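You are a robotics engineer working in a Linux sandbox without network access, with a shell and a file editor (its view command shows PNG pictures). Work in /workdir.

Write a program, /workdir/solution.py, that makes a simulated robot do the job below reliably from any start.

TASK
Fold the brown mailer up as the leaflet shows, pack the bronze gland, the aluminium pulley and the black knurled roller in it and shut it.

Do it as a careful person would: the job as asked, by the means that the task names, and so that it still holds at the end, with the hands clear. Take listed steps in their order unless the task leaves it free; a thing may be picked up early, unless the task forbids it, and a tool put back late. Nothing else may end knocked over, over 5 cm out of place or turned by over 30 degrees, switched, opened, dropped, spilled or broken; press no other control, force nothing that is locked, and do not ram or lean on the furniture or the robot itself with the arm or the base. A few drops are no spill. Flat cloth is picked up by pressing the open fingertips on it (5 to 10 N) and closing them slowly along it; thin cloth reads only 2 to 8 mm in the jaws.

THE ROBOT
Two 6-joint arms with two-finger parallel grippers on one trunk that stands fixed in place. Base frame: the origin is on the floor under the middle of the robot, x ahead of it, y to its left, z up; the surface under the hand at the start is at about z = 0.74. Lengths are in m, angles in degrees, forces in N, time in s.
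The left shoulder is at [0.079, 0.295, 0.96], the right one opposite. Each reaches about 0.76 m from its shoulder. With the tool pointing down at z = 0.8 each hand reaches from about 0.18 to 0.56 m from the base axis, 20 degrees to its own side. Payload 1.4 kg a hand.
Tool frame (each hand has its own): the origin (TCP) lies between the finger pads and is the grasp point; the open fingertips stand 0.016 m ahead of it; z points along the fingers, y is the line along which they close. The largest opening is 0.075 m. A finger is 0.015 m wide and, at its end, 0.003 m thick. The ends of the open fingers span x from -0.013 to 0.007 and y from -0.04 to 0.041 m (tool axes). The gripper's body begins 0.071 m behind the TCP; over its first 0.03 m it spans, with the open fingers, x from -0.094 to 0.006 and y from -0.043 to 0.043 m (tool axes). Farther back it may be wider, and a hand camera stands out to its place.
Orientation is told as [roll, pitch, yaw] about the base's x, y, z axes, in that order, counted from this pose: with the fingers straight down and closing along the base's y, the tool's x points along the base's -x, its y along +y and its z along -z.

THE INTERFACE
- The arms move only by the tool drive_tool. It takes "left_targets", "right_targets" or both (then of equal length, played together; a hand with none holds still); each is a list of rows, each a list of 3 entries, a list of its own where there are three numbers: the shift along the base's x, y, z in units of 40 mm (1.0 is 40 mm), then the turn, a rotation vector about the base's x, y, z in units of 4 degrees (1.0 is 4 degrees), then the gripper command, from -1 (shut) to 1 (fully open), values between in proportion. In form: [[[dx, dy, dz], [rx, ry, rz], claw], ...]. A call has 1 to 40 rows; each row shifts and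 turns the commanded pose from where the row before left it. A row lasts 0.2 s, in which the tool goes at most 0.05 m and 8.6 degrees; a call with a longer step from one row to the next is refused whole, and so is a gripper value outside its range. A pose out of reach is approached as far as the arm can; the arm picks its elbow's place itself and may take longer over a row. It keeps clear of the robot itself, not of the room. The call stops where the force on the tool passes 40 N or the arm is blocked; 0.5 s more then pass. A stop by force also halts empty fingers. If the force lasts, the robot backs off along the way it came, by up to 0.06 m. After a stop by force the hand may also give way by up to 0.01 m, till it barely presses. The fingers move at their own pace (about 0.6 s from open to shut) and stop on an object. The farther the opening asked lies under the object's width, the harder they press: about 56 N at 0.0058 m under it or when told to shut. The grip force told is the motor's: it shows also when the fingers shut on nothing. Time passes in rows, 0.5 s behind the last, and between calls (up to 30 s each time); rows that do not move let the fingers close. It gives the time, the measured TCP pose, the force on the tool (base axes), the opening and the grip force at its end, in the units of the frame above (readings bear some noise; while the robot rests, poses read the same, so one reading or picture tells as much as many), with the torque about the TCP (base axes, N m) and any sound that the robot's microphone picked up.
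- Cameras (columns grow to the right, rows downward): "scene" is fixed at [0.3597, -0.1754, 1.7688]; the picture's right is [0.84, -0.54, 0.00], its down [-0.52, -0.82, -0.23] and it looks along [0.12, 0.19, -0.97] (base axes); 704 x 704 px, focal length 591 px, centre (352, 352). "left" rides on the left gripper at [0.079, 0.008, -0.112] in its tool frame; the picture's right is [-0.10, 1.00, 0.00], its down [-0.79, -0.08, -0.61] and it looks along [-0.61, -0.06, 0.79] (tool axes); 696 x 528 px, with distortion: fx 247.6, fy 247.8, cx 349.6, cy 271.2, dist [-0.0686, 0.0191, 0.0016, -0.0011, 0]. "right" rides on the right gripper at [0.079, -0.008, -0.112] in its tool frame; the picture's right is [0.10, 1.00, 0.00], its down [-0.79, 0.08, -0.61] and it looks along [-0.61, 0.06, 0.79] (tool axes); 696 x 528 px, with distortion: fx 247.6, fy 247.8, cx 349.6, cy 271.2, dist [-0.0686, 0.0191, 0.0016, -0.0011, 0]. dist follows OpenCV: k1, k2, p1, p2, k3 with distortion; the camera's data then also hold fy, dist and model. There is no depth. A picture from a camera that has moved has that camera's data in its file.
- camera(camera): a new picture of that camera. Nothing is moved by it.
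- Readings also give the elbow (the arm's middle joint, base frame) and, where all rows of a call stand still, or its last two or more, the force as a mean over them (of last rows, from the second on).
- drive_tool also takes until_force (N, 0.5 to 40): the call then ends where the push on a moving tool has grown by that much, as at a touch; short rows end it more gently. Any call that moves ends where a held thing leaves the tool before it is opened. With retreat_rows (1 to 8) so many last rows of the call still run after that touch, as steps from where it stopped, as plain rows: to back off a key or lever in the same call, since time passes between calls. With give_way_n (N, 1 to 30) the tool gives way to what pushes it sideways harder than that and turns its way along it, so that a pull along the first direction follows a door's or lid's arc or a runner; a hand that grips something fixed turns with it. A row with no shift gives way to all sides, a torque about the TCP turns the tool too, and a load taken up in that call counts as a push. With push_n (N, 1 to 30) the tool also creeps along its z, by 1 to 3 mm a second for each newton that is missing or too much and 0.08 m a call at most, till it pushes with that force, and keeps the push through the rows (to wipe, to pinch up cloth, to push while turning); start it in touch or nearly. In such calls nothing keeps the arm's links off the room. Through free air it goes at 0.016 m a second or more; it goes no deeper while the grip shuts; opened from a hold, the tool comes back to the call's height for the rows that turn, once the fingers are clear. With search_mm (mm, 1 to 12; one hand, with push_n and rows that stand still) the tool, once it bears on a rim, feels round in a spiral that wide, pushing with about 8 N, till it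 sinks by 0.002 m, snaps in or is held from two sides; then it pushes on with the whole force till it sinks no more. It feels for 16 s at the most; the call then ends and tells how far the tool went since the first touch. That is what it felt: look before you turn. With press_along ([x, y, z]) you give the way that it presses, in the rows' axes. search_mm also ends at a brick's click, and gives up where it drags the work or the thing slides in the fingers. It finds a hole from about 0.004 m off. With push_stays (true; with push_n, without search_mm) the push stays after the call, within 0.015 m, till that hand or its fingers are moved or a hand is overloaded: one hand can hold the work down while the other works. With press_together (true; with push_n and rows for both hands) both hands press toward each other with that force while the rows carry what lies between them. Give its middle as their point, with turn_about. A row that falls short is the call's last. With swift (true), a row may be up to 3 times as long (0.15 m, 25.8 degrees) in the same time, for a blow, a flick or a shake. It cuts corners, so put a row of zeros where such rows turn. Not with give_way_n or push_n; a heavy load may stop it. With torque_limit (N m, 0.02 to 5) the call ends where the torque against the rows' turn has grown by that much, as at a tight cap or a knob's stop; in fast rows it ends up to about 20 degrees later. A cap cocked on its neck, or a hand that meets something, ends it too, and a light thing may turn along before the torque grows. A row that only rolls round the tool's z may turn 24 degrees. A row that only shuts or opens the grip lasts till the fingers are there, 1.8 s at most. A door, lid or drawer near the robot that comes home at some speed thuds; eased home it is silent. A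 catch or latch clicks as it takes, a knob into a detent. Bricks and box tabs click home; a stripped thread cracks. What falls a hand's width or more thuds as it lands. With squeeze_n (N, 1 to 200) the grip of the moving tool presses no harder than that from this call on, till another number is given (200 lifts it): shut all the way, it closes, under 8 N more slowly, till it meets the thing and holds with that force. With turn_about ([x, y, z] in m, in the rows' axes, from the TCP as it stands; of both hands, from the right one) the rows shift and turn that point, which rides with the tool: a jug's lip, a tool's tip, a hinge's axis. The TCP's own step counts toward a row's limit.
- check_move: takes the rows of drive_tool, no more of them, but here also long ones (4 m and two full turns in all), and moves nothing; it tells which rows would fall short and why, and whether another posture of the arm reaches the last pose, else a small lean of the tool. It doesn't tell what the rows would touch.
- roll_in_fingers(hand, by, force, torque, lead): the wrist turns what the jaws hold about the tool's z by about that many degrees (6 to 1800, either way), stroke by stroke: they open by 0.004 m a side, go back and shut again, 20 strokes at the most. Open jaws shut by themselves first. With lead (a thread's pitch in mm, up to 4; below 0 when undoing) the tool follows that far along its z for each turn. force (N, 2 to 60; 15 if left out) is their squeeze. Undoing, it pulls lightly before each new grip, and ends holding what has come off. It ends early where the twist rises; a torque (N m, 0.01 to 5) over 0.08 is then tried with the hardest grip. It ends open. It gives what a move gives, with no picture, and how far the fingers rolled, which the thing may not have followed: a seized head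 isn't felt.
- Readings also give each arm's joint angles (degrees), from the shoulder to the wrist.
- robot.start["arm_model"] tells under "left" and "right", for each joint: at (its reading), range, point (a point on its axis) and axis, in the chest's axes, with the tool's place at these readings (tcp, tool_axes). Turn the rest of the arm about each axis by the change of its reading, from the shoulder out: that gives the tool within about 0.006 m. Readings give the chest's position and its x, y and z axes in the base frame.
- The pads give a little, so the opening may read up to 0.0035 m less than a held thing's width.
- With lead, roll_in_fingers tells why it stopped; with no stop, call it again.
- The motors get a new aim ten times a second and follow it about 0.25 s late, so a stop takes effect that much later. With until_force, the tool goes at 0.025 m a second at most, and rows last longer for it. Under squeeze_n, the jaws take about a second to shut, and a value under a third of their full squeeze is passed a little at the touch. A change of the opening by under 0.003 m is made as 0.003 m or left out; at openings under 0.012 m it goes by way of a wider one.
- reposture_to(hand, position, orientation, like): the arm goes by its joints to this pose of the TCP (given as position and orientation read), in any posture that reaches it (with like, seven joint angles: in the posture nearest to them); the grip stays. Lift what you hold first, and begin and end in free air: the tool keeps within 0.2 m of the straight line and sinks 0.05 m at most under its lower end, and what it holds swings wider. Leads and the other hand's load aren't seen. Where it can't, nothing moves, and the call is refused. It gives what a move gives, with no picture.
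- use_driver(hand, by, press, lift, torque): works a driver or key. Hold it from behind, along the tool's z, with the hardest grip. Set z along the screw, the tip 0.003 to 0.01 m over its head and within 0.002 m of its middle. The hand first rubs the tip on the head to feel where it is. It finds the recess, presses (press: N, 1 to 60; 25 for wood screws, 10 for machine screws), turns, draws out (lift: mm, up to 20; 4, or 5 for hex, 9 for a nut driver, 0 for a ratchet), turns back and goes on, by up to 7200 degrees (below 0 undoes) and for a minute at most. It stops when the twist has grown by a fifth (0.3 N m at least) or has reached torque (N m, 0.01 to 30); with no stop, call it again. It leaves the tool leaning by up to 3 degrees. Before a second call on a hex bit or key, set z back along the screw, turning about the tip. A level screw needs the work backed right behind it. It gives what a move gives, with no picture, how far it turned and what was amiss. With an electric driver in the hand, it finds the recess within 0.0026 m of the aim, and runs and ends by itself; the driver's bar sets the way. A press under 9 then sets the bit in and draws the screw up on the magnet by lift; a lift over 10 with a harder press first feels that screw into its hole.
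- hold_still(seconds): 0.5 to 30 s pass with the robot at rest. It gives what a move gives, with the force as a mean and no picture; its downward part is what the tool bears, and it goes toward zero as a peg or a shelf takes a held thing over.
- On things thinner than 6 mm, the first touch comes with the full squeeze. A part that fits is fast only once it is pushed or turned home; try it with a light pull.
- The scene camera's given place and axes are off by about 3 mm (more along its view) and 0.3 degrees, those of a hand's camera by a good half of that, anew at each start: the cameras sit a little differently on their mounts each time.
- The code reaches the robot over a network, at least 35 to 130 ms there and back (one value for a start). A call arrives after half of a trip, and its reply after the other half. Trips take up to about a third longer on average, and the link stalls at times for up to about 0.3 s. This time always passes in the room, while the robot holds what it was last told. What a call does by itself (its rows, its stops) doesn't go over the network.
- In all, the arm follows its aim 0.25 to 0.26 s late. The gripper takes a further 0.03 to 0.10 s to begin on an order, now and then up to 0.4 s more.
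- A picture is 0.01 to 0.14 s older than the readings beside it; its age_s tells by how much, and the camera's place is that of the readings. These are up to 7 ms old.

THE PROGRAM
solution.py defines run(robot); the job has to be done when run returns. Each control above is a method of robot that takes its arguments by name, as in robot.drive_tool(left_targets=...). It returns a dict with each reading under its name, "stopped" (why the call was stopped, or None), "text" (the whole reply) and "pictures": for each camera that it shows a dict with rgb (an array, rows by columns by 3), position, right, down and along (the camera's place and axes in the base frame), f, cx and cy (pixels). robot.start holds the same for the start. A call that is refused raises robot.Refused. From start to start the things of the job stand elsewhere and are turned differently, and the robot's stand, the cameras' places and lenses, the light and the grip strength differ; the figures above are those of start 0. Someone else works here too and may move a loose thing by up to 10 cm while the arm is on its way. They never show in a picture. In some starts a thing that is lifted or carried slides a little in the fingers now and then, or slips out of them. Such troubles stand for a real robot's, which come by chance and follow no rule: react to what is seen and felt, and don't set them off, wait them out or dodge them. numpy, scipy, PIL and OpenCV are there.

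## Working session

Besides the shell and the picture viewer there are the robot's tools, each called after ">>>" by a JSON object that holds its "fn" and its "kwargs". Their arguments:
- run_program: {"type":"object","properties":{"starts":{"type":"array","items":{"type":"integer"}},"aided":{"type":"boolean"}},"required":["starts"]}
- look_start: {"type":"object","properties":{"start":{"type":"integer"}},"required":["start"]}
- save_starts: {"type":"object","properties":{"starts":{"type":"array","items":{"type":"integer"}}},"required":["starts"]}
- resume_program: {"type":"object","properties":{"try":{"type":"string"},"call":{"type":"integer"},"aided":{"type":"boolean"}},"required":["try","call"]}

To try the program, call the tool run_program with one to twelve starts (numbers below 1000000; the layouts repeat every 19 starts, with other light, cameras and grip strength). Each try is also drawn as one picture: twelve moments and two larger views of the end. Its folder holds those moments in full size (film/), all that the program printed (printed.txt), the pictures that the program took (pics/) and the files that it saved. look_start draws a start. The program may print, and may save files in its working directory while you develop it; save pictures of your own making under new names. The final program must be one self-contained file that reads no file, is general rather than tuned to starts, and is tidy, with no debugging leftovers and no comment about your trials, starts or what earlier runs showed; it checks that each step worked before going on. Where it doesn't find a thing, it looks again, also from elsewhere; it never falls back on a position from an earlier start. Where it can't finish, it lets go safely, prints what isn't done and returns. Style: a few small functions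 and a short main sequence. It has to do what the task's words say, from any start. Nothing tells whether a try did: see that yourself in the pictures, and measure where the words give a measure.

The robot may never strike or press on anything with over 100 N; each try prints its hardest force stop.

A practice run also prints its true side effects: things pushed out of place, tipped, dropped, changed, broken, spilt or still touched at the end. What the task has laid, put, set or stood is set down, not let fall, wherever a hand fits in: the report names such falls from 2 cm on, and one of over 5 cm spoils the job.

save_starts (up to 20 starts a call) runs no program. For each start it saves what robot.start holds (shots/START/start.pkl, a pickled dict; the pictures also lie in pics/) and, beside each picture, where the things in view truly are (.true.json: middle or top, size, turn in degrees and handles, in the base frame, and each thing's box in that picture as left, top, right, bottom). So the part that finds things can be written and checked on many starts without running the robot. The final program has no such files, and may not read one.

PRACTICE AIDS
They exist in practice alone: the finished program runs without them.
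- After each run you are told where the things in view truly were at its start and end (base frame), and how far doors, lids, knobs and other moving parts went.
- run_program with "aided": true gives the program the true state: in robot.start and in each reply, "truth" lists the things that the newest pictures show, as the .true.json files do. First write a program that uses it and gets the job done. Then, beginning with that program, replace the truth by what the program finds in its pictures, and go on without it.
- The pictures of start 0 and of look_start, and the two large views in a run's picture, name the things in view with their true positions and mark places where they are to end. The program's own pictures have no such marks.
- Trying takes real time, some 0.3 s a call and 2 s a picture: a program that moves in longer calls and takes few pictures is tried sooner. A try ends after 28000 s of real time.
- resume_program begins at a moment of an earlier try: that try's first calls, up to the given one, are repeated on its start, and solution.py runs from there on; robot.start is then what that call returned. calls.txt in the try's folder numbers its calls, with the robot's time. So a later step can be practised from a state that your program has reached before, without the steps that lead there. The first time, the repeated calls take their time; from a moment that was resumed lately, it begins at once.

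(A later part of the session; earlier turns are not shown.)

```bash
cd /workdir && cat mont.py; cat film.py; cat inbox.py; cat src/d_rig.py src/c_arms.py
```

```text
import sys,glob,os
from PIL import Image,ImageDraw
run=sys.argv[1]
if run=='last': run=sorted(glob.glob('/workdir/runs/*'))[-1]
elif not os.path.isdir(run): run=sorted(glob.glob(f'/workdir/runs/{run}*'))[-1]
pat=sys.argv[2] if len(sys.argv)>2 else ''
sl=eval('slice('+sys.argv[3]+')') if len(sys.argv)>3 else slice(None)
cols=int(sys.argv[4]) if len(sys.argv)>4 else 3
w=int(sys.argv[5]) if len(sys.argv)>5 else 520
F=[f for f in sorted(glob.glob(run+'/pics/*.png'),key=lambda f:(int(os.path.basename(f).split('_')[0]),f)) if any(p in os.path.basename(f) for p in pat.split(',')) and '/000_' not in f][sl]
ims=[Image.open(f) for f in F]; ims=[i.resize((w,int(i.height*w/i.width)),Image.LANCZOS) for i in ims]
h=max(i.height for i in ims)
W=Image.new('RGB',(cols*w,h*((len(F)+cols-1)//cols)))
for k,(f,i) in enumerate(zip(F,ims)):
    ImageDraw.Draw(i).text((3,3),os.path.basename(f),fill=(255,255,0)); W.paste(i,((k%cols)*w,(k//cols)*h))
W.save('/workdir/v/a.png'); print(run,len(F))
"film.py RUN START idx... -> v/a.png"
import sys,glob
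from PIL import Image,ImageDraw
d=f'runs/{int(sys.argv[1]):03d}_start{sys.argv[2]}'; F=sorted(glob.glob(d+'/film/*.png')); print([f.split('/')[-1][:-4] for f in F])
F=[F[int(i)] for i in sys.argv[3:]] or F; cols=min(4,len(F)); W=Image.new('RGB',(400*cols,400*((len(F)+cols-1)//cols)))
for k,f in enumerate(F):
    i=Image.open(f).convert('RGB'); i=i.crop(((i.width-i.height)//2,0,(i.width+i.height)//2,i.height)).resize((400,400)); ImageDraw.Draw(i).text((3,3),f.split('/')[-1],fill=(255,255,0)); W.paste(i,(k%cols*400,k//cols*400))
W.save('v/a.png')
"""inbox.py RUN: the parts in the box after packing, one tile a start (scene + left camera)"""
import sys
exec(open('/workdir/lk.py').read())
run=int(sys.argv[1]); tiles=[]
for d in sorted(glob.glob(f'/workdir/runs/{run:03d}_start*'), key=lambda d:int(d.split('start')[-1])):
    s=int(d.split('start')[-1]); r=f'{run:03d}_start{s}'
    try:
        st=states(r); n=st['states'][18][0]
    except Exception as e: print(s,e); continue
    i=max(i for i,L in enumerate(st['looks']) if L['n']<=n)
    rig,L,views=views_of(r,i); m=L['mailer']
    v=views[0]; c=v.project(place(frame_of(m),[(0,0,20)]))[0]; sc=2.2
    M=np.array([[sc,0,160-sc*c[0]],[0,sc,160-sc*c[1]]]); im=cv2.warpAffine(v.rgb,M,(320,320),flags=cv2.INTER_CUBIC)
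    cv2.putText(im,str(s),(3,15),0,0.5,(255,255,0)); tiles.append(im)
while len(tiles)%4: tiles.append(tiles[0]*0)
Image.fromarray(np.vstack([np.hstack(tiles[i:i+4]) for i in range(0,len(tiles),4)])).save('/workdir/v/a.png')


# ---------------------------------------------------------------- the robot as a whole

TABLE = on_table(0, 0)
TIP_TO_TCP = pose(up(-TIP))
UNLIMITED = 200


def in_rows(start, keys, pace):
    """Keyframes cut into steps that one row can take. Each is a dict of side -> (pose, opening)."""
    rows = []
    for key in keys:
        steps = {side: difference(start[side] @ TIP_TO_TCP, goal @ TIP_TO_TCP) for side, (goal, _) in key.items()}
        count = 1 + int(max(max(length(step[:3]) / pace, length(step[3:]) / 8) for step in steps.values()))
        for share in np.arange(1, count + 1) / count:
            rows.append({side: (nudged(start[side] @ TIP_TO_TCP, share * steps[side]) @ pose(up(TIP)), key[side][1]) for side in key})
        start = {side: goal for side, (goal, _) in key.items()}
    return rows


class Rig:
    """The robot, with what is known of its arms and cameras, of the mailer, the parts and the room.

    Aims are in the mailer's frame unless another is given.
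    """

    def __init__(self, robot):
        self.robot = robot
        self.arms = {side: Arm(name, robot.start) for side, name in SIDES.items()}
        self.tables = {camera: table_colour(picture) for camera, picture in robot.start["pictures"].items()}
        self.scene = camera_pose(robot.start["pictures"]["scene"])
        self.mailer, self.views, self.room, self.feet = flat_mailer(), [], None, {}
        self.locked, self.clicks, self.swaying = set(), 0, False

    def call(self, control, **arguments):
        try:
            reply = getattr(self.robot, control)(**arguments)
        except self.robot.Refused as refusal:
            raise Failed(f"the robot refused a move: {refusal}")
        for arm in self.arms.values():
            arm.read(reply)
        self.clicks += reply["text"].count("click")
        self.swaying = control == "drive_tool"
        return reply

    def play(self, rows, **options):
        """Play rows of poses in one call, keeping track of the commands. Returns the row it ended in, if that was early."""
        before = {side: (arm.told, arm.reading) for side, arm in self.arms.items()}
        targets = {side: [] for side in rows[0]}
        for row in rows:
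            for side, (goal, opening) in row.items():
                arm = self.arms[side]
                step = difference(arm.told @ TIP_TO_TCP, goal @ TIP_TO_TCP).round(4)
                targets[side].append([list(step[:3] / 40), list(step[3:] / 4), float(2 * opening / FULL_OPENING - 1)])
                arm.told, arm.told_opening = goal, opening
        reply = self.call("drive_tool", **{f"{SIDES[side]}_targets": targets[side] for side in targets}, **options)
        if reply["stopped"]:
            for side, arm in self.arms.items():
                arm.told = arm.reading if length(difference(before[side][0], arm.told)) > 0.1 else before[side][1]
                arm.sag_known = False
            require("held thing left" in reply["stopped"], reply["stopped"])
            return int(re.search(r"row (\d+)", reply["stopped"])[1])
        short = re.search(r"(left|right) hand out of reach.*?row (\d+)", reply["text"])
        if short:
            for side, (goal, _) in rows[int(short[2]) - 1].items():
                arm = self.arms[side]
                arm.told = nudged(arm.reading, arm.sag) if arm.name == short[1] and not arm.loaded else goal
            return int(short[2])

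    def drive(self, rows, **options):
        """Drive along rows of poses. After a harmless stop or a row out of reach, the hands take up their way again."""
        held = {side: (arm.told, arm.told_opening) for side, arm in self.arms.items()}
        while rows:
            ended = self.play(rows[:40], **options)
            if not ended:
                rows = rows[40:]
            while ended:
                goal, rows = rows[min(ended, len(rows) - 1)], rows[ended + 1:]
                start = {side: arm.told for side, arm in self.arms.items()}
                ended = self.play(in_rows(start, [{**held, **goal}], 15)[:40]) and min(len(rows), 1)

    def together(self, paths, pace=10, frame=None, **options):
        """Move hands through lists of aims, in step. The pace is in mm a row."""
        keys = [{} for _ in range(max(map(len, paths.values())))]
        for side, aims in paths.items():
            arm = self.arms[side]
            angles, opening = arm.angles, arm.told_opening
            for number, key in enumerate(keys):
                aim = aims[min(number, len(aims) - 1)]
                goal, angles = arm.order(aim, frame_of(self.mailer) if frame is None else frame, angles)
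                opening = opening if aim.opening is None else aim.opening
                key[side], arm.loaded = (goal, opening), length(aim.force) > 3
        self.drive(in_rows({side: self.arms[side].told for side in paths}, keys, pace), **options)

    def move(self, side, *aims, **options):
        self.together({side: aims}, **options)

    def fly_together(self, paths, pace=30, frame=None, trust=0.15):
        """Move to places in free air, and learn how far the arms come to rest from their commands."""
        self.together(paths, pace, frame)
        for arm in (self.arms[side] for side in paths if trust):
            surprise = difference(arm.reading, arm.told) - arm.sag
            arm.sag += surprise * (trust if arm.sag_known and length(surprise) < 14 else 0.8)
            arm.sag_known = True

    def fly(self, side, *aims, **options):
        self.fly_together({side: aims}, **options)

    def settle(self, side, aim, frame=None, slack=6):
        """Come to rest exactly at a place in free air."""
        for _ in range(4):
            self.fly(side, aim, pace=15, frame=frame, trust=0.8)
            miss = self.here(side, aim.at, frame).point - aim.point
            if length(miss[:2]) < 1.2:
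                return
        require(length(miss) < slack, f"the {SIDES[side]} hand does not get to its place")

    def here(self, side, at=NOTHING, frame=None):
        """The aim that a hand holds now."""
        tip = np.linalg.inv(frame_of(self.mailer) if frame is None else frame) @ self.arms[side].tip()
        return Aim(place(tip, at), tip[:3, :3], at)

    def jaws(self, side, opening, squeeze=UNLIMITED):
        """Open or shut a hand where it stands. Returns the opening that it gets to."""
        self.drive([{side: (self.arms[side].told, opening)}] * 3, squeeze_n=squeeze)
        return self.arms[side].opening

    def wait(self, seconds):
        self.call("hold_still", seconds=seconds)

    def view(self, side=None):
        """A new picture from a hand's camera or, with no side, from the scene camera."""
        if self.swaying:
            self.wait(0.8)
        camera = SIDES.get(side, "scene")
        picture = self.robot.camera(camera=camera)["pictures"][camera]
        hiding = [shape for other, arm in self.arms.items() for shape in arm.solids(other != side)]
        if side is None:
            return View(picture, self.tables[camera], self.scene, (1, 0.05), hiding)
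        arm = self.arms[side]
        corrected = arm.camera(camera_pose(picture), arm.angles, arm.errors)
        return View(picture, self.tables[camera], corrected, (5, 1.5) if arm.loaded else (1, 0.3), hiding)

    def look(self, expected=None, doubt=12.0, drift=3.0, sides=SIDES):
        """Bring the mailer up to date. Creases that have moved are given with their likely angles. Returns it."""
        views, expected = [self.view()] + [self.view(side) for side in sides], expected or {}
        guess = {**self.mailer, **expected}
        spreads = {name: 0.01 if name in self.locked else doubt if name in expected else 2.0 for name in CREASES}
        for reach in (drift, 16.0, 55.0):
            for view in views:
                view.pose = view.given
            found = fit_mailer(views, guess, {**spreads, "x": reach, "y": reach, "yaw": 1 + reach / 4})
            if agreement(views, found)[1] > 0.62:
                self.mailer, self.views = found, views
                return found
        raise Failed("the mailer does not look as it should")


# ---------------------------------------------------------------- the arms

JOINTS = [0, 1, 3, 4, 5, 6]
JOINT_STIFFNESS = vec(80, 80, 80, 10, 10, 10)
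ERROR_SPREAD = np.repeat([2.0, 10.0, 1.5, 0.2], [6, 3, 3, 3])
FULL_OPENING = 75.0
NOTHING = np.zeros(3)


class Aim(namedtuple("Aim", "point axes at force twist opening", defaults=(NOTHING, NOTHING, NOTHING, None))):
    """The point `at` of the tool, counted from between the fingertips, goes to `point` and pushes there."""

    def by(self, *shift):
        return self._replace(point=self.point + vec(*shift))

    def back(self, distance):
        return self.by(*(-distance * self.axes[:, 2]))

    def pushing(self, *force):
        return self._replace(force=vec(*force))

    def opened(self, opening):
        return self._replace(opening=opening)

    def carried(self, motion):
        return self._replace(point=place(motion, self.point), axes=motion[:3, :3] @ self.axes)


def lean(side, out=0.0, back=0.0, yaw=0.0, swing=0.0):
    """Tool axes in the mailer's frame.

    The jaws close along X at yaw 0 and along Y at yaw 90. The hand then leans out to its side and back
    toward the robot, and swings its fingers round toward the lid.
    """
    return turn("z", -side * swing) @ turn("x", back) @ turn("y", side * out) @ turn("z", 90 + side * yaw) @ TOOL_DOWN


def block(xs, ys, zs):
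    return [(x, y, z) for x in xs for y in ys for z in zs]


def link(start, end, radius):
    along = unit(end - start)
    across = unit(np.cross(along, (0.3, 0.5, 0.8)))
    corners = block((-radius, radius), (-radius, radius), (-radius, np.linalg.norm(end - start) + radius))
    return solid(place(pose(start, np.c_[across, np.cross(along, across), along]), corners))


class Arm:
    """One arm: its readings, what it was last told, and how its readings differ from the truth."""

    def __init__(self, name, start):
        model = start["arm_model"][name]
        self.name = name
        self.pivots, self.axes, self.zero = (np.array(model[key])[JOINTS] for key in ("point", "axis", "at"))
        self.tool = pose(1000 * np.array(model["tcp"]), np.array(model["tool_axes"]).T) @ pose(up(TIP))
        self.chest = pose(1000 * np.array(start["chest position"]))
        self.errors, self.sightings, self.loaded = np.zeros(15), [], False
        self.sag, self.sag_known = np.zeros(6), False
        self.read(start)
        self.told, self.told_opening = self.reading, min(self.opening, FULL_OPENING)

    def read(self, reply):
        axes = Rotation.from_euler("xyz", reply[f"{self.name}_orientation"], degrees=True).as_matrix() @ TOOL_DOWN
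        self.reading = pose(1000 * np.array(reply[f"{self.name}_position"]), axes) @ pose(up(TIP))
        self.angles = np.array(reply[f"{self.name}_joint angles"])[JOINTS]
        self.opening, self.grip = 1000 * reply[f"{self.name}_opening"], reply[f"{self.name}_grip_force"]

    def chain(self, angles):
        """Points on the joints' axes, the axes, and the pose of the fingertips."""
        frame, pivots, axes = self.chest, [], []
        for pivot, axis, angle in zip(1000 * self.pivots, self.axes, angles - self.zero):
            pivots.append(place(frame, pivot))
            axes.append(frame[:3, :3] @ axis)
            frame = frame @ about(pivot, turn(axis, angle))
        return np.array(pivots), np.array(axes), frame @ self.tool

    def jacobian(self, angles):
        pivots, axes, tip = self.chain(angles)
        return np.r_[np.cross(np.radians(axes), tip[:3, 3] - pivots).T, axes.T], tip

    def solve(self, target, angles):
        for _ in range(20):
            slope, tip = self.jacobian(angles)
            miss = difference(tip, target)
            if np.abs(miss).max() < 0.2:
                break
            change = np.linalg.solve(slope.T @ slope + 1e-3 * np.eye(6), slope.T @ miss)
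            angles = angles + change * min(1, 25 / np.abs(change).max())
        return angles

    def flexed(self, angles, change):
        return self.chain(angles + change)[2] @ np.linalg.inv(self.chain(angles)[2])

    def correction(self, angles, errors):
        """From read to true poses. The errors are six joint offsets, the base's shift and the camera's mount."""
        return pose(errors[6:9]) @ self.flexed(angles, errors[:6])

    def tip(self):
        return self.correction(self.angles, self.errors) @ self.reading

    def camera(self, given, angles, errors):
        return self.correction(angles, errors) @ given @ nudged(np.eye(4), errors[9:])

    def calibrate(self, given, seen, information):
        """Fit the errors to all sightings so far: camera poses as they were given and as they were seen."""
        spread = np.linalg.inv(information + 1e-4 * np.eye(6)) + np.diag(np.repeat([0.4, 0.12], 3) ** 2)
        self.sightings.append((given, self.angles, seen, np.linalg.cholesky(np.linalg.inv(spread)).T))

        def misses(errors):
            each = [weight @ difference(self.camera(g, angles, errors), s) for g, angles, s, weight in self.sightings]
            return np.concatenate([miss / (1 + miss @ miss / 60) ** 0.25 for miss in each] + [errors / ERROR_SPREAD])

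        self.errors = least_squares(misses, self.errors, x_scale=ERROR_SPREAD, ftol=1e-4).x

    def order(self, aim, frame, angles):
        """The pose to ask for so that the soft arm holds an aim, and its joint angles there."""
        target = frame @ pose(aim.point, aim.axes) @ pose(-vec(*aim.at))
        angles = self.solve(target, angles)
        force, twist = frame[:3, :3] @ aim.force, frame[:3, :3] @ aim.twist
        slope = self.jacobian(angles)[0]
        moment = np.cross(target[:3, :3] @ vec(*aim.at), force) / 1000 + twist
        give = np.degrees((np.degrees(slope[:3].T @ force) / 1000 + slope[3:].T @ moment) / JOINT_STIFFNESS)
        read_angles = angles - self.errors[:6]
        wanted = np.linalg.inv(self.correction(read_angles, self.errors)) @ target
        return nudged(self.flexed(read_angles, give) @ wanted, self.sag), angles

    def solids(self, from_outside):
        """Rough shapes of the hand and, for other cameras than its own, of the arm."""
        gap = self.opening / 2
        parts = [block((-6, 6), (s * gap, s * (gap + 2)), [0]) + block((-90, 6), (s * gap, s * (gap + 30)), (-71, -87))
                 for s in SIDES]
        parts += [block((-95, 8), (-58, 58), (-84, -118)), block((-74, -14), (-30, 30), (-118, -216))]
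        if from_outside:
            parts.append(block((-20, 100), (-14, 14), (-120, -150)))
        solids = [solid(place(self.tip(), part), 7 if from_outside else 3) for part in parts]
        if from_outside:
            pivots, axes, _ = self.chain(self.angles)
            solids += [link(pivots[i], pivots[i + 1], 42) for i in (1, 2, 3)] + [link(pivots[4], pivots[4] + 15 * axes[4], 40)]
        return solids
```

```bash
cd /workdir && python3 - <<'E'
from PIL import Image,ImageDraw
d='runs/110_start302/pics/'
F=['393_scene','417_scene','428_scene','439_scene','417_scene','418_left','419_right','429_left']
W=Image.new('RGB',(1600,800))
for k,f in enumerate(F):
    i=Image.open(d+f+'.png').convert('RGB')
    if 'scene' in f: i=i.crop((200,200,600,600))
    else: i=i.resize((400,303))
    ImageDraw.Draw(i).text((3,3),f,fill=(255,255,0)); W.paste(i,(k%4*400,k//4*400))
W.save('v/a.png')
E
```

```text
(no output)
```

View /workdir/v/a.png

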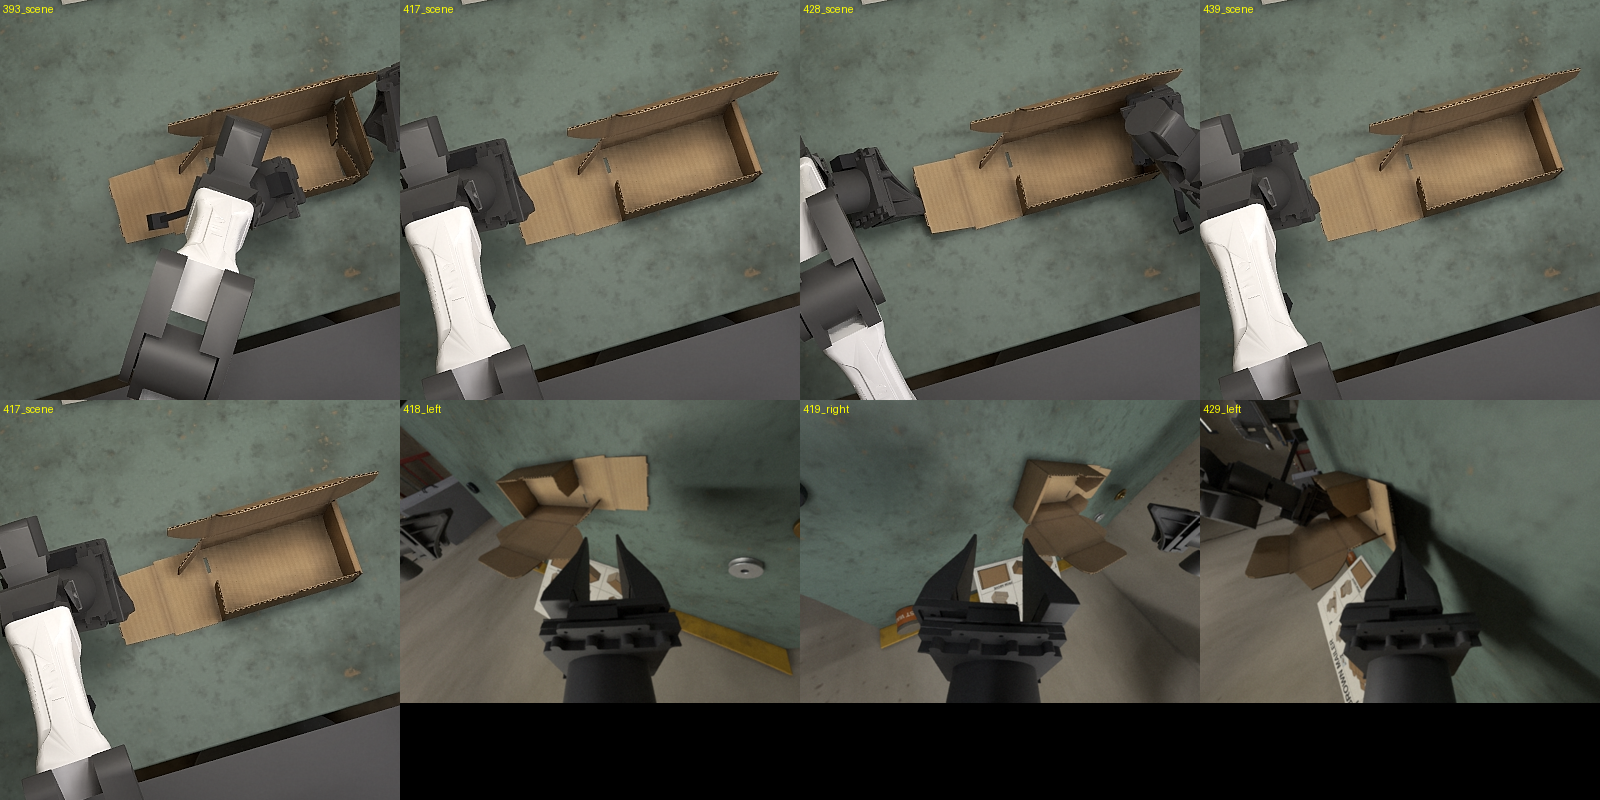

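```bash
cd /workdir && python3 - <<'E'
from PIL import Image,ImageDraw
d='runs/110_start302/pics/'
F=['259_scene','267_scene','287_scene','304_scene','312_scene','320_scene','340_scene','357_scene','365_scene','372_scene','381_scene','388_scene']
W=Image.new('RGB',(1600,1200))
for k,f in enumerate(F):
    i=Image.open(d+f+'.png').convert('RGB')
    if 'scene' in f: i=i.crop((200,200,600,600))
    else: i=i.resize((400,303))
    ImageDraw.Draw(i).text((3,3),f,fill=(255,255,0)); W.paste(i,(k%4*400,k//4*400))
W.save('v/a.png')
E
```

```text
(no output)
```

View /workdir/v/a.png

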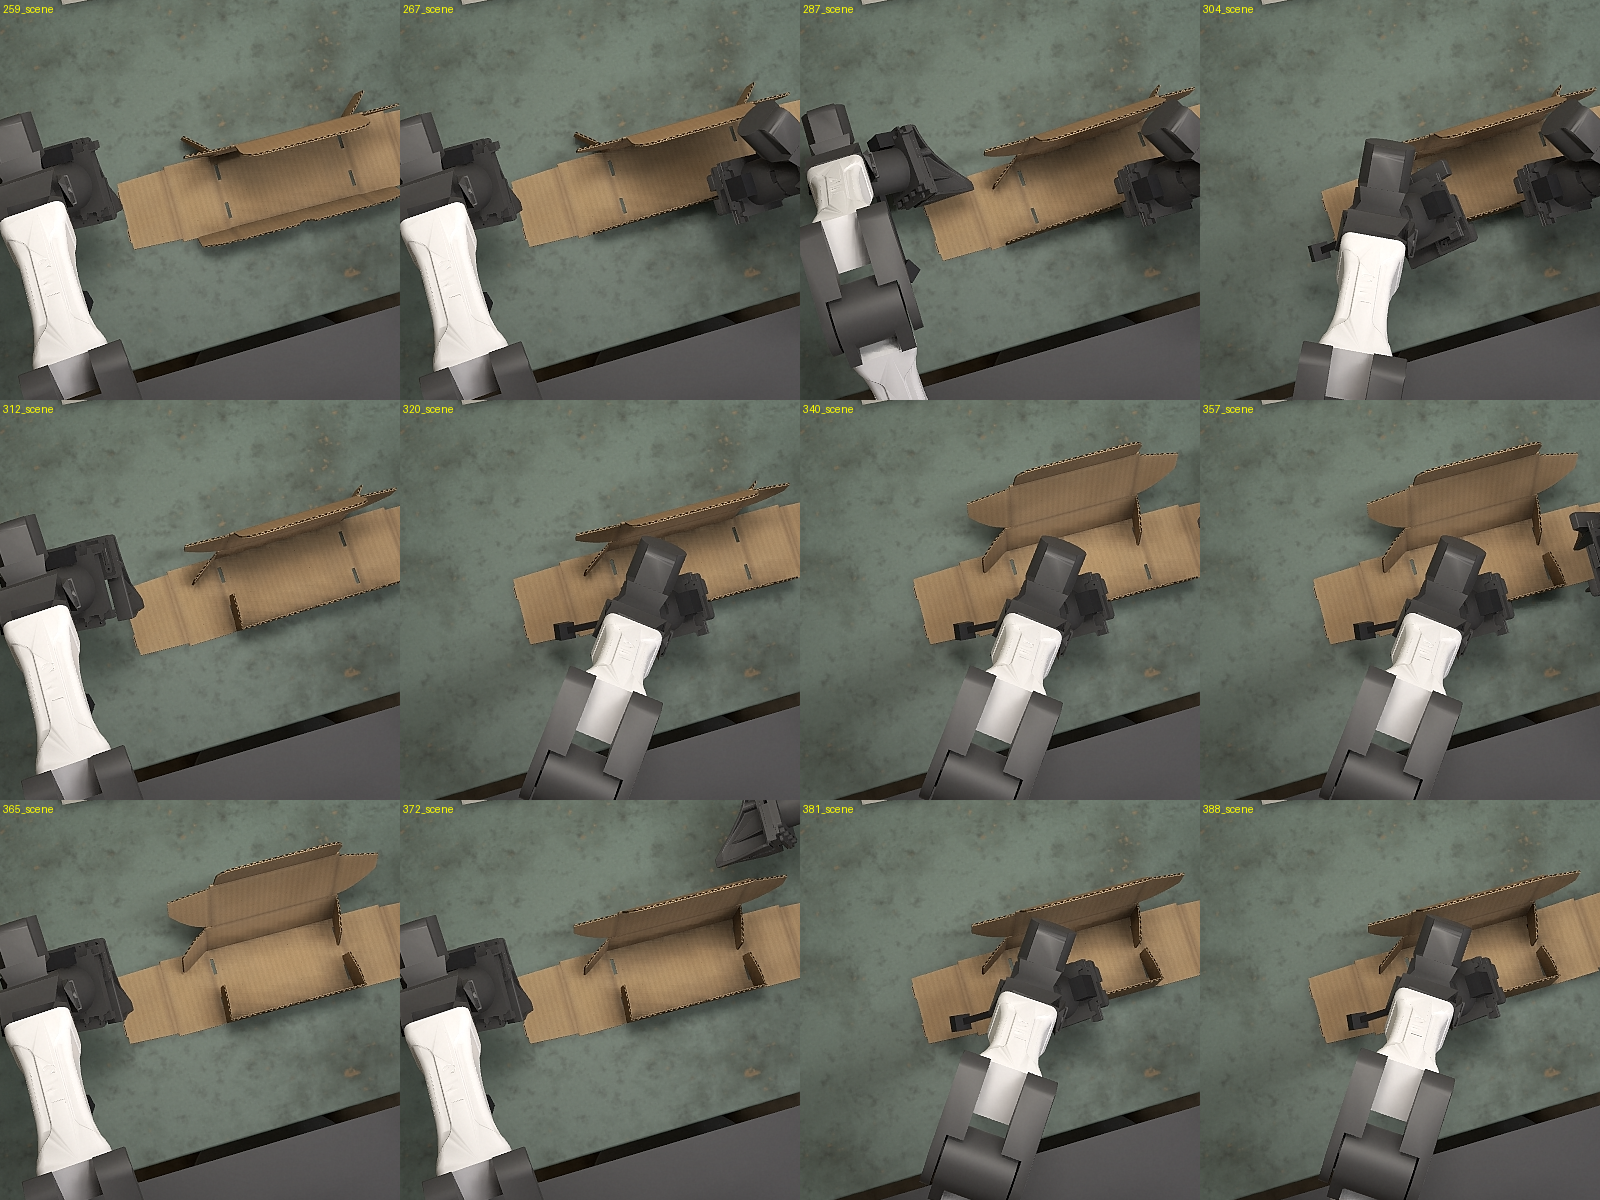

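```bash
cd /workdir && cat src/b_vision.py; cat lk.py; cat ld.py
```

```text
# ---------------------------------------------------------------- pictures

def blur(image, width):
    return cv2.GaussianBlur(image, (0, 0), width)


def sample(image, pixels):
    """The image's values at an array of pixels; zero outside of it."""
    flat = pixels.reshape(-1, pixels.shape[-2], 2).astype(np.float32)
    return cv2.remap(image, flat, None, cv2.INTER_LINEAR).reshape(pixels.shape[:-1] + image.shape[2:])


def table_colour(picture):
    """The colour of the green table top in a picture that shows much of it."""
    pixels = blur(np.float32(picture["rgb"]), 2)[::4, ::4].reshape(-1, 3)
    pixels = pixels[pixels[:, 1] > 45]
    hue = pixels / pixels[:, 1:2]
    table = hue.sum(1) + hue[:, 0] < np.percentile(hue.sum(1) + hue[:, 0], 15)
    for _ in range(4):
        table = np.linalg.norm(hue - np.median(hue[table], 0), axis=1) < 0.05
    return np.median(hue[table], 0) * np.median(pixels[table, 1])


def camera_pose(picture):
    axes = Rotation.from_matrix(np.array([picture[key] for key in ("right", "down", "along")]).T).as_matrix()
    return pose(1000 * np.array(picture["position"]), axes)


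class View:
    """A picture in units of the table's colour, its camera's pose and how unsure that is, and what may hide things."""

    def __init__(self, picture, table, camera, slack, hiding):
        self.given, self.pose, self.slack, self.hiding = camera, camera, np.repeat(slack, 3), np.array(hiding)
        self.reported = camera_pose(picture)
        self.focal = vec(picture["f"], picture.get("fy", picture["f"]))
        self.centre = vec(picture["cx"], picture["cy"]) - 0.5
        self.lens = picture.get("dist", np.zeros(5))
        self.colour = np.float32(picture["rgb"] / table)
        red, green, blue = np.moveaxis(self.colour, 2, 0)
        self.shades = blur(np.dstack([(red + green) / 2, red - (green + 2 * blue) / 3]), 0.7)
        soft = blur(self.shades, 1.5)
        self.brown = np.clip((soft[..., 1] / (soft[..., 0] + 0.05) - 0.1) / 0.18, 0, 1)

    def project(self, points):
        local = place(np.linalg.inv(self.pose), points)
        x, y = (np.clip(local[..., i] / np.maximum(local[..., 2], 1), -2, 2) for i in (0, 1))
        k1, k2, p1, p2, _ = self.lens
        r = x * x + y * y
        gain = 1 + k1 * r + k2 * r * r
        bent = x * gain + 2 * p1 * x * y + p2 * (r + 2 * x * x), y * gain + p1 * (r + 2 * y * y) + 2 * p2 * x * y
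        return np.stack(bent, -1) * self.focal + self.centre

    def shows(self, points):
        inside = (np.abs(self.project(points) - self.centre) < self.centre - 12).all(-1)
        return inside & ~meets(self.pose[:3, 3], points, self.hiding, 1).any(0)


# ---------------------------------------------------------------- matching the mailer's shape to pictures

EDGE_BLOOM = 0.4
Edges = namedtuple("Edges", "panel point pull pixel normal width outer")


def visible_edges(view, mailer, chosen=True):
    """The panel edges that the view should show.

    For each: its panel, point, pixels moved per mm, pixel, outward normal in the picture, the width of the
    cut face behind it, and whether it is part of the mailer's silhouette.
    """
    poses, eye = panel_poses(mailer), view.pose[:3, 3]
    chosen = np.flatnonzero(np.ones(len(EDGE_PANEL), bool) & chosen)
    panel = EDGE_PANEL[chosen]
    axes, origin = poses[panel, :3, :3], poses[panel, :3, 3]
    middle, outward = (axes @ EDGE_POINT[chosen, :, None])[..., 0] + origin, (axes @ EDGE_OUTWARD[chosen, :, None])[..., 0]
    face = axes[..., 2] * np.sign(((eye - middle) * axes[..., 2]).sum(1, keepdims=True))
    point = middle + face * CARD / 2
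    across = unit(np.cross(np.cross(face, outward), point - eye))
    across *= np.sign((across * outward).sum(1, keepdims=True))
    pixel = view.project(point)
    normal = unit(view.project(point + np.cross(face, outward)) - pixel)[:, ::-1] * [1, -1]
    scale = ((view.project(point + across) - pixel) * normal).sum(1)
    normal, scale = normal * np.sign(scale)[:, None], np.abs(scale)
    width = np.maximum(-CARD * (face * across).sum(1), 0)
    solids = PANEL_SOLIDS @ np.linalg.inv(poses)
    others = np.arange(len(PANELS))[:, None] != panel
    hidden = (meets(eye, point, solids, 1 - 2.5 / np.linalg.norm(point - eye, axis=1)) & others).any(0)
    outer = ~(meets(eye, point + across * (width[:, None] + 3.5), solids, 9) & others).any(0)
    keep = view.shows(point) & ~hidden & (outer | ~EDGE_IS_CREASE[chosen]) & (scale > 0.1)
    return Edges(*(array[keep] for array in (panel, point, across * scale[:, None], pixel, normal, width * scale, outer)))


def edge_evidence(view, edges, offsets, span=1.0):
    """How much the picture looks like each edge, at some offsets along its normal."""
    def step(at):
        pixels = [edges.pixel[:, None] + (at + side * span)[..., None] * edges.normal[:, None] for side in (-1, 1)]
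        inside, outside = (sample(view.shades, p) for p in pixels)
        light, brown = np.moveaxis((inside - outside) / (inside[..., :1] + outside[..., :1] + 0.3), 2, 0)
        return np.where(edges.outer[:, None], np.maximum(3 * brown + 0.3 * np.abs(light), 0), np.abs(light))

    at = offsets + np.zeros((len(edges.pixel), 1))
    return step(at) + 0.5 * step(at + edges.width[:, None])


def agreement(views, mailer, chosen=True, leeway=2.0):
    """Edges found less edges missed, and the share found."""
    found = [np.zeros(0)]
    for view in views:
        edges = visible_edges(view, mailer, chosen)
        if len(edges.pixel):
            strength = edge_evidence(view, edges, np.arange(-leeway, leeway + 0.1), 1.5).max(1)
            on_card = sample(view.brown, edges.pixel - 2.5 * edges.normal)
            beside_card = sample(view.brown, edges.pixel + (edges.width[:, None] + 4) * edges.normal)
            found.append(np.clip(strength / 0.12, 0, 1) * (0.3 + 0.7 * on_card) * (1 - 0.5 * beside_card * edges.outer))
    found = np.concatenate(found)
    return (found - 0.4).sum(), found.sum() / (len(found) + 1)


def search_place(view, mailer, reach, yaws, grid=5.0):
    """The mailer moved to where its silhouette best fits the brown in the view."""
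    brown, best = blur(view.brown, 2), (-np.inf, mailer)
    shifts = np.array([(x, y, 0) for x in np.arange(-reach, reach + 1, grid) for y in np.arange(-reach, reach + 1, grid)])
    for yaw in yaws:
        turned = {**mailer, "yaw": mailer["yaw"] + yaw}
        edges = visible_edges(view, turned, np.arange(len(EDGE_PANEL)) % 3 == 0)
        point, across = edges.point[edges.outer], unit(edges.pull[edges.outer])
        if len(point):
            inside, outside = (sample(brown, view.project(point + side * 7 * across + shifts[:, None])) for side in (-1, 1))
            score = (inside - outside).sum(1)
            x, y, _ = shifts[score.argmax()]
            best = max(best, (score.max(), {**turned, "x": turned["x"] + x, "y": turned["y"] + y}), key=lambda b: b[0])
    return best[1]


def search_crease(views, mailer, name, spread):
    """The mailer with one crease at the angle that best fits the views."""
    chosen = CARRIES[EDGE_PANEL, CREASES.index(name)]
    step = 2.0 if name in ("back", "lid") else 3.0
    angles = np.arange(max(mailer[name] - 2.5 * spread, -90), min(mailer[name] + 2.5 * spread, 176), step)
    scores = [agreement(views, {**mailer, name: a}, chosen, 3)[0] - ((a - mailer[name]) / spread) ** 2 for a in angles]
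    return {**mailer, name: angles[np.argmax(scores)]}


def mend(views, mailer, name):
    """The mailer with one crease sought over its whole range, if the views plainly contradict its angle."""
    chosen = CARRIES[EDGE_PANEL, CREASES.index(name)]
    if 0.05 < agreement(views, mailer, chosen)[1] < 0.6:
        options = [mailer] + [{**mailer, name: angle} for angle in range(-44, 176, 4)]
        scores, shares = np.array([agreement(views, option, chosen, 3) for option in options]).T
        if scores.max() > scores[0] + 20 and shares[scores.argmax()] > 0.8:
            return options[scores.argmax()]
    return mailer


def edge_motion(view, mailer, edges):
    """How far each edge moves in the picture with each of the mailer's numbers, and with the camera."""
    poses = panel_poses(mailer)[1:]
    hinges = np.array([place(p, (*PANELS[name].hinge, 0)) for p, name in zip(poses, CREASES)])
    axes = np.array([p[:3, :2] @ PANELS[name].axis for p, name in zip(poses, CREASES)])
    moment = np.radians(np.cross(edges.point[:, None] - hinges, edges.pull[:, None]))
    yaw = np.radians(np.cross(edges.point - (mailer["x"], mailer["y"], 0), edges.pull))[:, 2]
    camera = np.c_[edges.pull, np.radians(np.cross(edges.point - view.pose[:3, 3], edges.pull))]
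    return np.c_[edges.pull[:, :2], yaw, (moment * axes).sum(2) * CARRIES[edges.panel]], -camera


def refine(views, mailer, spreads, reaches, expected=None, chosen=True):
    """Fit the mailer and the views' poses to the nearest edges. Returns the mailer and the fit's information."""
    names = list(mailer)
    prior = np.r_[[(expected or mailer)[name] for name in names], np.zeros(6 * len(views))]
    state = np.concatenate([list(mailer.values())] + [difference(view.given, view.pose) for view in views])
    belief = np.diag(np.concatenate([[spreads.get(name, 0.01) for name in names]] + [v.slack for v in views]) ** -2.0)
    for reach in reaches:
        slopes, misses = [np.zeros((0, len(state)))], [np.zeros(0)]
        for number, view in enumerate(views):
            edges = visible_edges(view, mailer, chosen)
            if len(edges.pixel):
                offsets = np.linspace(-reach, reach, 25)
                evidence = edge_evidence(view, edges, offsets, max(1, reach / 6))
                peak = (evidence * np.exp(-0.5 * (offsets / reach) ** 2)).argmax(1)
                before, top, after = (evidence[np.arange(len(peak)), np.clip(peak + i, 0, 24)] for i in (-1, 0, 1))
                miss = offsets[peak] + reach / 24 * np.clip((before - after) / np.minimum(before - 2 * top + after, -1e-9), -1, 1)
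                miss -= EDGE_BLOOM * edges.outer
                slope = np.zeros((len(peak), len(state)))
                own = len(names) + 6 * number
                slope[:, :len(names)], slope[:, own:own + 6] = edge_motion(view, mailer, edges)
                good = (top > 0.06) & (peak > 0) & (peak < 24)
                slopes.append(slope[good])
                misses.append(miss[good])
        slope, miss, change, scale = np.vstack(slopes), np.concatenate(misses), 0 * state, max(reach / 4, 0.7)
        for _ in range(6):
            weight = 1 / (scale ** 2 + (miss - slope @ change) ** 2) / 4
            information = slope.T @ (weight[:, None] * slope)
            change = np.linalg.solve(information + belief, slope.T @ (weight * miss) + belief @ (prior - state))
        state += change
        mailer = dict(zip(names, state))
        for view, correction in zip(views, state[len(names):].reshape(-1, 6)):
            view.pose = nudged(view.given, correction)
    return mailer, information


def fit_mailer(views, mailer, spreads):
    """The mailer as the views show it, starting from what is expected and how unsure each number is."""
    expected, unsure = mailer, [name for name in CREASES if spreads[name] > 4]
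    sure = ~CARRIES[:, [CREASES.index(name) for name in unsure]].any(1)[EDGE_PANEL]
    if spreads["x"] > 5:
        mailer = search_place(views[0], mailer, 2.5 * spreads["x"], spreads["yaw"] * np.linspace(-2, 2, 9), 4)
    mailer, _ = refine(views, mailer, spreads, (12, 6), expected, sure)
    for name in unsure:
        mailer = search_crease(views, mailer, name, spreads[name])
    mailer, _ = refine(views, mailer, spreads, (8, 5, 3, 2.5), expected)
    for name in (name for name in CREASES if spreads[name] > 1):
        mended = mend(views, mailer, name)
        if mended is not mailer:
            expected = {**expected, name: mended[name]}
            mailer, _ = refine(views, mended, spreads, (6, 4, 2.5), expected)
    return mailer
"""offline re-look helpers: L = looks(run); views_of(run, i); show(views, mailer)"""
exec(open('/workdir/ld.py').read())
def looks(run): return states(run)['looks']
def views_of(run, i):
    st=states(run); L=st['looks'][i]; d=rundir(run)
    k=max(k for k,(n,t,_) in st['states'].items() if n<=L['n']); rig=rig_at(run,k)
    for s,x in pickle.loads(L['arms']).items(): rig.arms[s].__dict__.update(x)
    F=sorted((int(os.path.basename(f).split('_')[0]),os.path.basename(f)[:-4]) for f in glob.glob(d+'/pics/*.png') if '/000_' not in f)
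    C=[int(l.split()[0]) for l in open(d+'/calls.txt') if 'camera' in l]; F=[(c,n) for c,(j,n) in zip(C[::-1],F[::-1])][::-1]
    out=[]
    for side in (None,)+tuple(L['args'][1].get('sides',SIDES)):
        cam=SIDES.get(side,'scene'); c=[n for j,n in F if n.endswith(cam) and j<=L['n']]
        p=pic(run,c[-1])
        class R:
            def camera(s,camera): return {'pictures':{camera:p}}
        rig.robot=R(); rig.swaying=False; v=rig.view(side); v.rgb=p['rgb']; v.name=c[-1]; out.append(v)
    return rig,L,out
OFF={}
def show(views,mailer,scale=3,size=200,truth=None):
    ims=[]
    for v in views:
        c=v.project(place(frame_of(mailer),[(0,0,40)]))[0]; sz=size if v.lens is not None and np.any(v.lens) else size*0.8
        e=visible_edges(v,mailer); s=520/sz
        M=np.array([[s,0,260-s*c[0]],[0,s,260-s*c[1]]]); im=cv2.warpAffine(v.rgb,M,(520,520),flags=cv2.INTER_CUBIC)
        for p,o in zip(e.pixel,e.outer): cv2.circle(im,tuple(int(x) for x in M@np.r_[p,1]),1,(0,255,0) if o else (0,255,255),-1)
        cv2.putText(im,v.name,(3,15),0,0.5,(255,255,0)); ims.append(im)
    Image.fromarray(np.hstack(ims)).save('/workdir/v/a.png')
"""offline helpers: load states and pictures of a run"""
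import pickle, json, glob, sys, numpy as np, importlib.util, os, cv2
from PIL import Image
src=''.join(open(f'/workdir/src/{n}.py').read() for n in 'a_geometry b_vision b2_room c_arms d_rig e_prepare f_fold g_shut h_main'.split())
exec(src)
np.set_printoptions(precision=2, suppress=True, linewidth=200)
def rundir(n): 
    g=sorted(glob.glob(f'/workdir/runs/{int(n):03d}_*')) if str(n).isdigit() else sorted(glob.glob(f'/workdir/runs/{n}') or glob.glob(f'/workdir/runs/{n}*')); return g[0]
def pic(run, name):
    d=rundir(run)+'/pics/'+name; p=json.load(open(d+'.json')); p['rgb']=np.array(Image.open(d+'.png').convert('RGB')); return p
def states(run): return pickle.load(open(rundir(run)+'/states.pkl','rb'))
def rig_at(run, step):
    d,n=pickle.loads(states(run)['states'][step][2]); rig=Rig.__new__(Rig); rig.__dict__.update(d); rig.arms={}
    for s,x in d['arms'].items(): rig.arms[s]=Arm.__new__(Arm); rig.arms[s].__dict__.update(x)
    rig.feet={p:d['feet'][p.name] for p in PARTS if p.name in d['feet']}
    if d['room']: rig.room=Room.__new__(Room); rig.room.__dict__.update(d['room'])
    return rig
```

```bash
cd /workdir && echo "UNTIL, TRIES, PEEK = 12, 1, (11,)" > /tmp/x.py; ./build.sh dev /tmp/x.py; cat build.sh; cat lg.sh; cat rs.py
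```

```text
#!/bin/bash
# build.sh            -> clean solution.py ; build.sh dev [extra files] -> with dev hook
cd /workdir; F="src/a_geometry.py src/b_vision.py src/b2_room.py src/c_arms.py src/d_rig.py src/e_prepare.py src/f_fold.py src/g_shut.py src/h_main.py"
if [ "$1" = dev ]; then shift; cat $F src/z_dev.py "$@" > solution.py; else cat $F > solution.py; fi; python3 -m py_compile solution.py
#!/bin/bash
# lg.sh RUN START FROM [TO] [mv]
f=$(ls -d /workdir/runs/$(printf %03d $1)_start$2)/log.txt
awk -v a=$3 -v b=${4:-99} '/=====/{s=$4} s>=a && s<=b' $f | { if [ -z "$5" ]; then grep -v "  mv\|CAL"; else grep -v CAL; fi; } | sed 's/<noted//; s/fly_together<//; s/  */ /g' | cut -c1-${W:-190}
"""rs.py RUN START STEP [UNTIL] [TRIES] -> /tmp/x.py with the state, builds, prints the call to resume from"""
import sys, pickle, base64, zlib, os
run, start, step = map(int, sys.argv[1:4]); until = int(sys.argv[4]) if len(sys.argv) > 4 else 99; tries = int(sys.argv[5]) if len(sys.argv) > 5 else 1
d = f'runs/{run:03d}_start{start}'; n, t, s = pickle.load(open(d+'/states.pkl', 'rb'))['states'][step]
open('/tmp/x.py', 'w').write(f"FROM, UNTIL, TRIES = {int(os.environ.get('FROM', step))}, {until}, {tries}\nPEEK = {os.environ.get('PEEK', '()')}\nSTATE = {base64.b64encode(zlib.compress(s))!r}\n")
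os.system('./build.sh dev /tmp/x.py '+os.environ.get('X', '')); print(d[5:], 'call', n, 't', round(t))
```

>>> {"fn": "run_program", "kwargs": {"starts": [302,17], "aided": true}}

```text
start 302: the program ran to its end; ended at 512 s after 460 calls; force stops 0; side effects: none; picture: runs/111_start302/film.png
truly, at the start (base frame, m): brown mailer middle [0.396, 0.111, 0.741], turned -131.0 degrees; bronze gland middle [0.441, 0.463, 0.748], turned 0.0 degrees; brown mailer inside top [0.399, 0.109, 0.743], turned -131.0 degrees; aluminium pulley middle [0.311, 0.43, 0.748], turned -69.0 degrees; black knurled roller middle [0.507, -0.155, 0.748], turned -138.0 degrees; brown mailer right wall top middle [0.286, -0.016, 0.741], turned to 0.0 degrees (shut 90.0, open 0.0); brown mailer right outer wall middle [0.31, 0.012, 0.741], turned to -0.0 degrees (shut 90.0, open 0.0); brown mailer right inner wall middle [0.263, -0.043, 0.741], turned to 0.0 degrees (shut 90.0, open 0.0); brown mailer right front ear middle [0.254, 0.078, 0.741], turned to -0.0 degrees (shut 90.0, open 0.0); brown mailer right back ear middle [0.383, -0.035, 0.741], turned to 0.0 degrees (shut 90.0, open 0.0); brown mailer front wall middle [0.331, 0.168, 0.741], turned to 0.0 degrees (shut 90.0, open 0.0); brown mailer back wall middle [0.462, 0.054, 0.741], turned to -0.0 degrees (shut 90.0, open 0.0); brown mailer right lid wing middle [0.454, -0.086, 0.741], turned to 0.0 degrees (shut 90.0, open 0.0); brown mailer left front ear middle [0.409, 0.257, 0.741], turned to -0.0 degrees (shut 90.0, open 0.0); brown mailer lid middle [0.527, -0.002, 0.741], turned to -0.0 degrees (shut 90.0, open 0.0); brown mailer left outer wall middle [0.482, 0.211, 0.741], turned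 to -0.0 degrees (shut 90.0, open 0.0)
truly, at the end (base frame, m): brown mailer middle [0.394, -0.009, 0.741], turned -91.0 degrees; bronze gland middle [0.441, 0.463, 0.748], turned 0.0 degrees; brown mailer inside top [0.398, -0.009, 0.743], turned -91.0 degrees; aluminium pulley middle [0.562, 0.428, 0.748], turned -63.0 degrees; black knurled roller middle [0.387, -0.445, 0.748], turned 180.0 degrees; brown mailer left inner wall middle [0.396, 0.195, 0.742], turned to -0.1 degrees (shut 90.0, open 0.0); brown mailer right lid wing middle [0.479, -0.121, 0.856], turned to -0.0 degrees (shut 90.0, open 0.0); brown mailer right inner wall middle [0.393, -0.213, 0.742], turned to 0.2 degrees (shut 90.0, open 0.0); brown mailer left lid wing middle [0.482, 0.102, 0.855], turned to -2.7 degrees (shut 90.0, open 0.0); brown mailer left wall top middle [0.396, 0.159, 0.742], turned to 0.1 degrees (shut 90.0, open 0.0); brown mailer right wall top middle [0.393, -0.177, 0.742], turned to -0.3 degrees (shut 90.0, open 0.0); brown mailer right front ear middle [0.36, -0.101, 0.776], turned to 95.8 degrees (shut 90.0, open 0.0); brown mailer left front ear middle [0.361, 0.084, 0.776], turned to 96.0 degrees (shut 90.0, open 0.0); brown mailer left outer wall middle [0.396, 0.123, 0.742], turned to 0.2 degrees (shut 90.0, open 0.0); brown mailer right outer wall middle [0.393, -0.14, 0.742], turned to 0.1 degrees (shut 90.0, open 0.0); brown mailer right back ear middle [0.433, -0.1, 0.778], turned to 99.1 degrees (shut 90.0, open 0.0)
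truly, parts that move: brown mailer right wall top turns from 90 (shut) to 0 (open) degrees: 0 at the start, -0.3 to 0.1 on the way, -0.3 at the end; brown mailer right outer wall turns from 90 (shut) to 0 (open) degrees: -0 at the start, -0 to 0.1 on the way, 0.1 at the end; brown mailer right inner wall turns from 90 (shut) to 0 (open) degrees: 0 at the start, 0 to 0.3 on the way, 0.2 at the end; brown mailer right front ear turns from 90 (shut) to 0 (open) degrees: -0 at the start, -10.8 to 162.3 on the way, 95.8 at the end; brown mailer right back ear turns from 90 (shut) to 0 (open) degrees: 0 at the start, -74.6 to 167.9 on the way, 99.1 at the end; brown mailer front wall turns from 90 (shut) to 0 (open) degrees: 0 at the start, 0 to 140.2 on the way, 83.5 at the end; brown mailer back wall turns from 90 (shut) to 0 (open) degrees: -0 at the start, -0 to 161.3 on the way, 74.4 at the end; brown mailer right lid wing turns from 90 (shut) to 0 (open) degrees: 0 at the start, 0 to 0 on the way, -0 at the end
ALL DONE
t 512

start 17: the program ran to its end; ended at 471 s after 447 calls; force stops 0; side effects: none; picture: runs/111_start17/film.png
truly, at the start (base frame, m): brown mailer middle [0.396, 0.111, 0.741], turned -131.0 degrees; bronze gland middle [0.441, 0.463, 0.748], turned 0.0 degrees; brown mailer inside top [0.399, 0.109, 0.743], turned -131.0 degrees; aluminium pulley middle [0.311, 0.43, 0.748], turned -69.0 degrees; black knurled roller middle [0.507, -0.155, 0.748], turned -138.0 degrees; brown mailer right wall top middle [0.286, -0.016, 0.741], turned to 0.0 degrees (shut 90.0, open 0.0); brown mailer right inner wall middle [0.263, -0.043, 0.741], turned to 0.0 degrees (shut 90.0, open 0.0); brown mailer right outer wall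 middle [0.31, 0.012, 0.741], turned to -0.0 degrees (shut 90.0, open 0.0); brown mailer right front ear middle [0.254, 0.078, 0.741], turned to -0.0 degrees (shut 90.0, open 0.0); brown mailer right back ear middle [0.383, -0.035, 0.741], turned to 0.0 degrees (shut 90.0, open 0.0); brown mailer left front ear middle [0.409, 0.257, 0.741], turned to -0.0 degrees (shut 90.0, open 0.0); brown mailer front wall middle [0.331, 0.168, 0.741], turned to 0.0 degrees (shut 90.0, open 0.0); brown mailer right lid wing middle [0.454, -0.086, 0.741], turned to 0.0 degrees (shut 90.0, open 0.0); brown mailer back wall middle [0.462, 0.054, 0.741], turned to -0.0 degrees (shut 90.0, open 0.0); brown mailer left outer wall middle [0.482, 0.211, 0.741], turned to -0.0 degrees (shut 90.0, open 0.0); brown mailer left wall top middle [0.506, 0.238, 0.741], turned to 0.0 degrees (shut 90.0, open 0.0)
truly, at the end (base frame, m): brown mailer middle [0.394, -0.008, 0.741], turned -91.0 degrees; bronze gland middle [0.441, 0.463, 0.748], turned 0.0 degrees; brown mailer inside top [0.398, -0.008, 0.743], turned -91.0 degrees; aluminium pulley middle [0.554, 0.434, 0.748], turned -81.0 degrees; black knurled roller middle [0.39, -0.443, 0.748], turned -180.0 degrees; brown mailer left inner wall middle [0.396, 0.196, 0.742], turned to -0.2 degrees (shut 90.0, open 0.0); brown mailer right inner wall middle [0.392, -0.211, 0.742], turned to 0.2 degrees (shut 90.0, open 0.0); brown mailer right lid wing middle [0.489, -0.12, 0.852], turned to 0.0 degrees (shut 90.0, open 0.0); brown mailer left wall top middle [0.396, 0.16, 0.742], turned to -0.1 degrees (shut 90.0, open 0.0); brown mailer right wall top middle [0.393, -0.176, 0.742], turned to -0.3 degrees (shut 90.0, open 0.0); brown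 mailer left lid wing middle [0.492, 0.102, 0.852], turned to -3.1 degrees (shut 90.0, open 0.0); brown mailer left front ear middle [0.361, 0.085, 0.775], turned to 96.4 degrees (shut 90.0, open 0.0); brown mailer left outer wall middle [0.396, 0.124, 0.742], turned to 0.2 degrees (shut 90.0, open 0.0); brown mailer right front ear middle [0.36, -0.1, 0.775], turned to 95.9 degrees (shut 90.0, open 0.0); brown mailer right outer wall middle [0.393, -0.139, 0.742], turned to 0.3 degrees (shut 90.0, open 0.0); brown mailer right back ear middle [0.436, -0.1, 0.779], turned to 98.5 degrees (shut 90.0, open 0.0)
truly, parts that move: brown mailer right wall top turns from 90 (shut) to 0 (open) degrees: 0 at the start, -0.3 to 0.1 on the way, -0.3 at the end; brown mailer right inner wall turns from 90 (shut) to 0 (open) degrees: 0 at the start, 0 to 0.3 on the way, 0.2 at the end; brown mailer right outer wall turns from 90 (shut) to 0 (open) degrees: -0 at the start, -0 to 0.3 on the way, 0.3 at the end; brown mailer right front ear turns from 90 (shut) to 0 (open) degrees: -0 at the start, -12.5 to 162.6 on the way, 95.9 at the end; brown mailer right back ear turns from 90 (shut) to 0 (open) degrees: 0 at the start, -50.6 to 167 on the way, 98.5 at the end; brown mailer left front ear turns from 90 (shut) to 0 (open) degrees: -0 at the start, -12.5 to 163.3 on the way, 96.4 at the end; brown mailer front wall turns from 90 (shut) to 0 (open) degrees: 0 at the start, 0 to 141 on the way, 84 at the end; brown mailer right lid wing turns from 90 (shut) to 0 (open) degrees: 0 at the start, 0 to 0 on the way, 0 at the end
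ALL DONE
t 471
```

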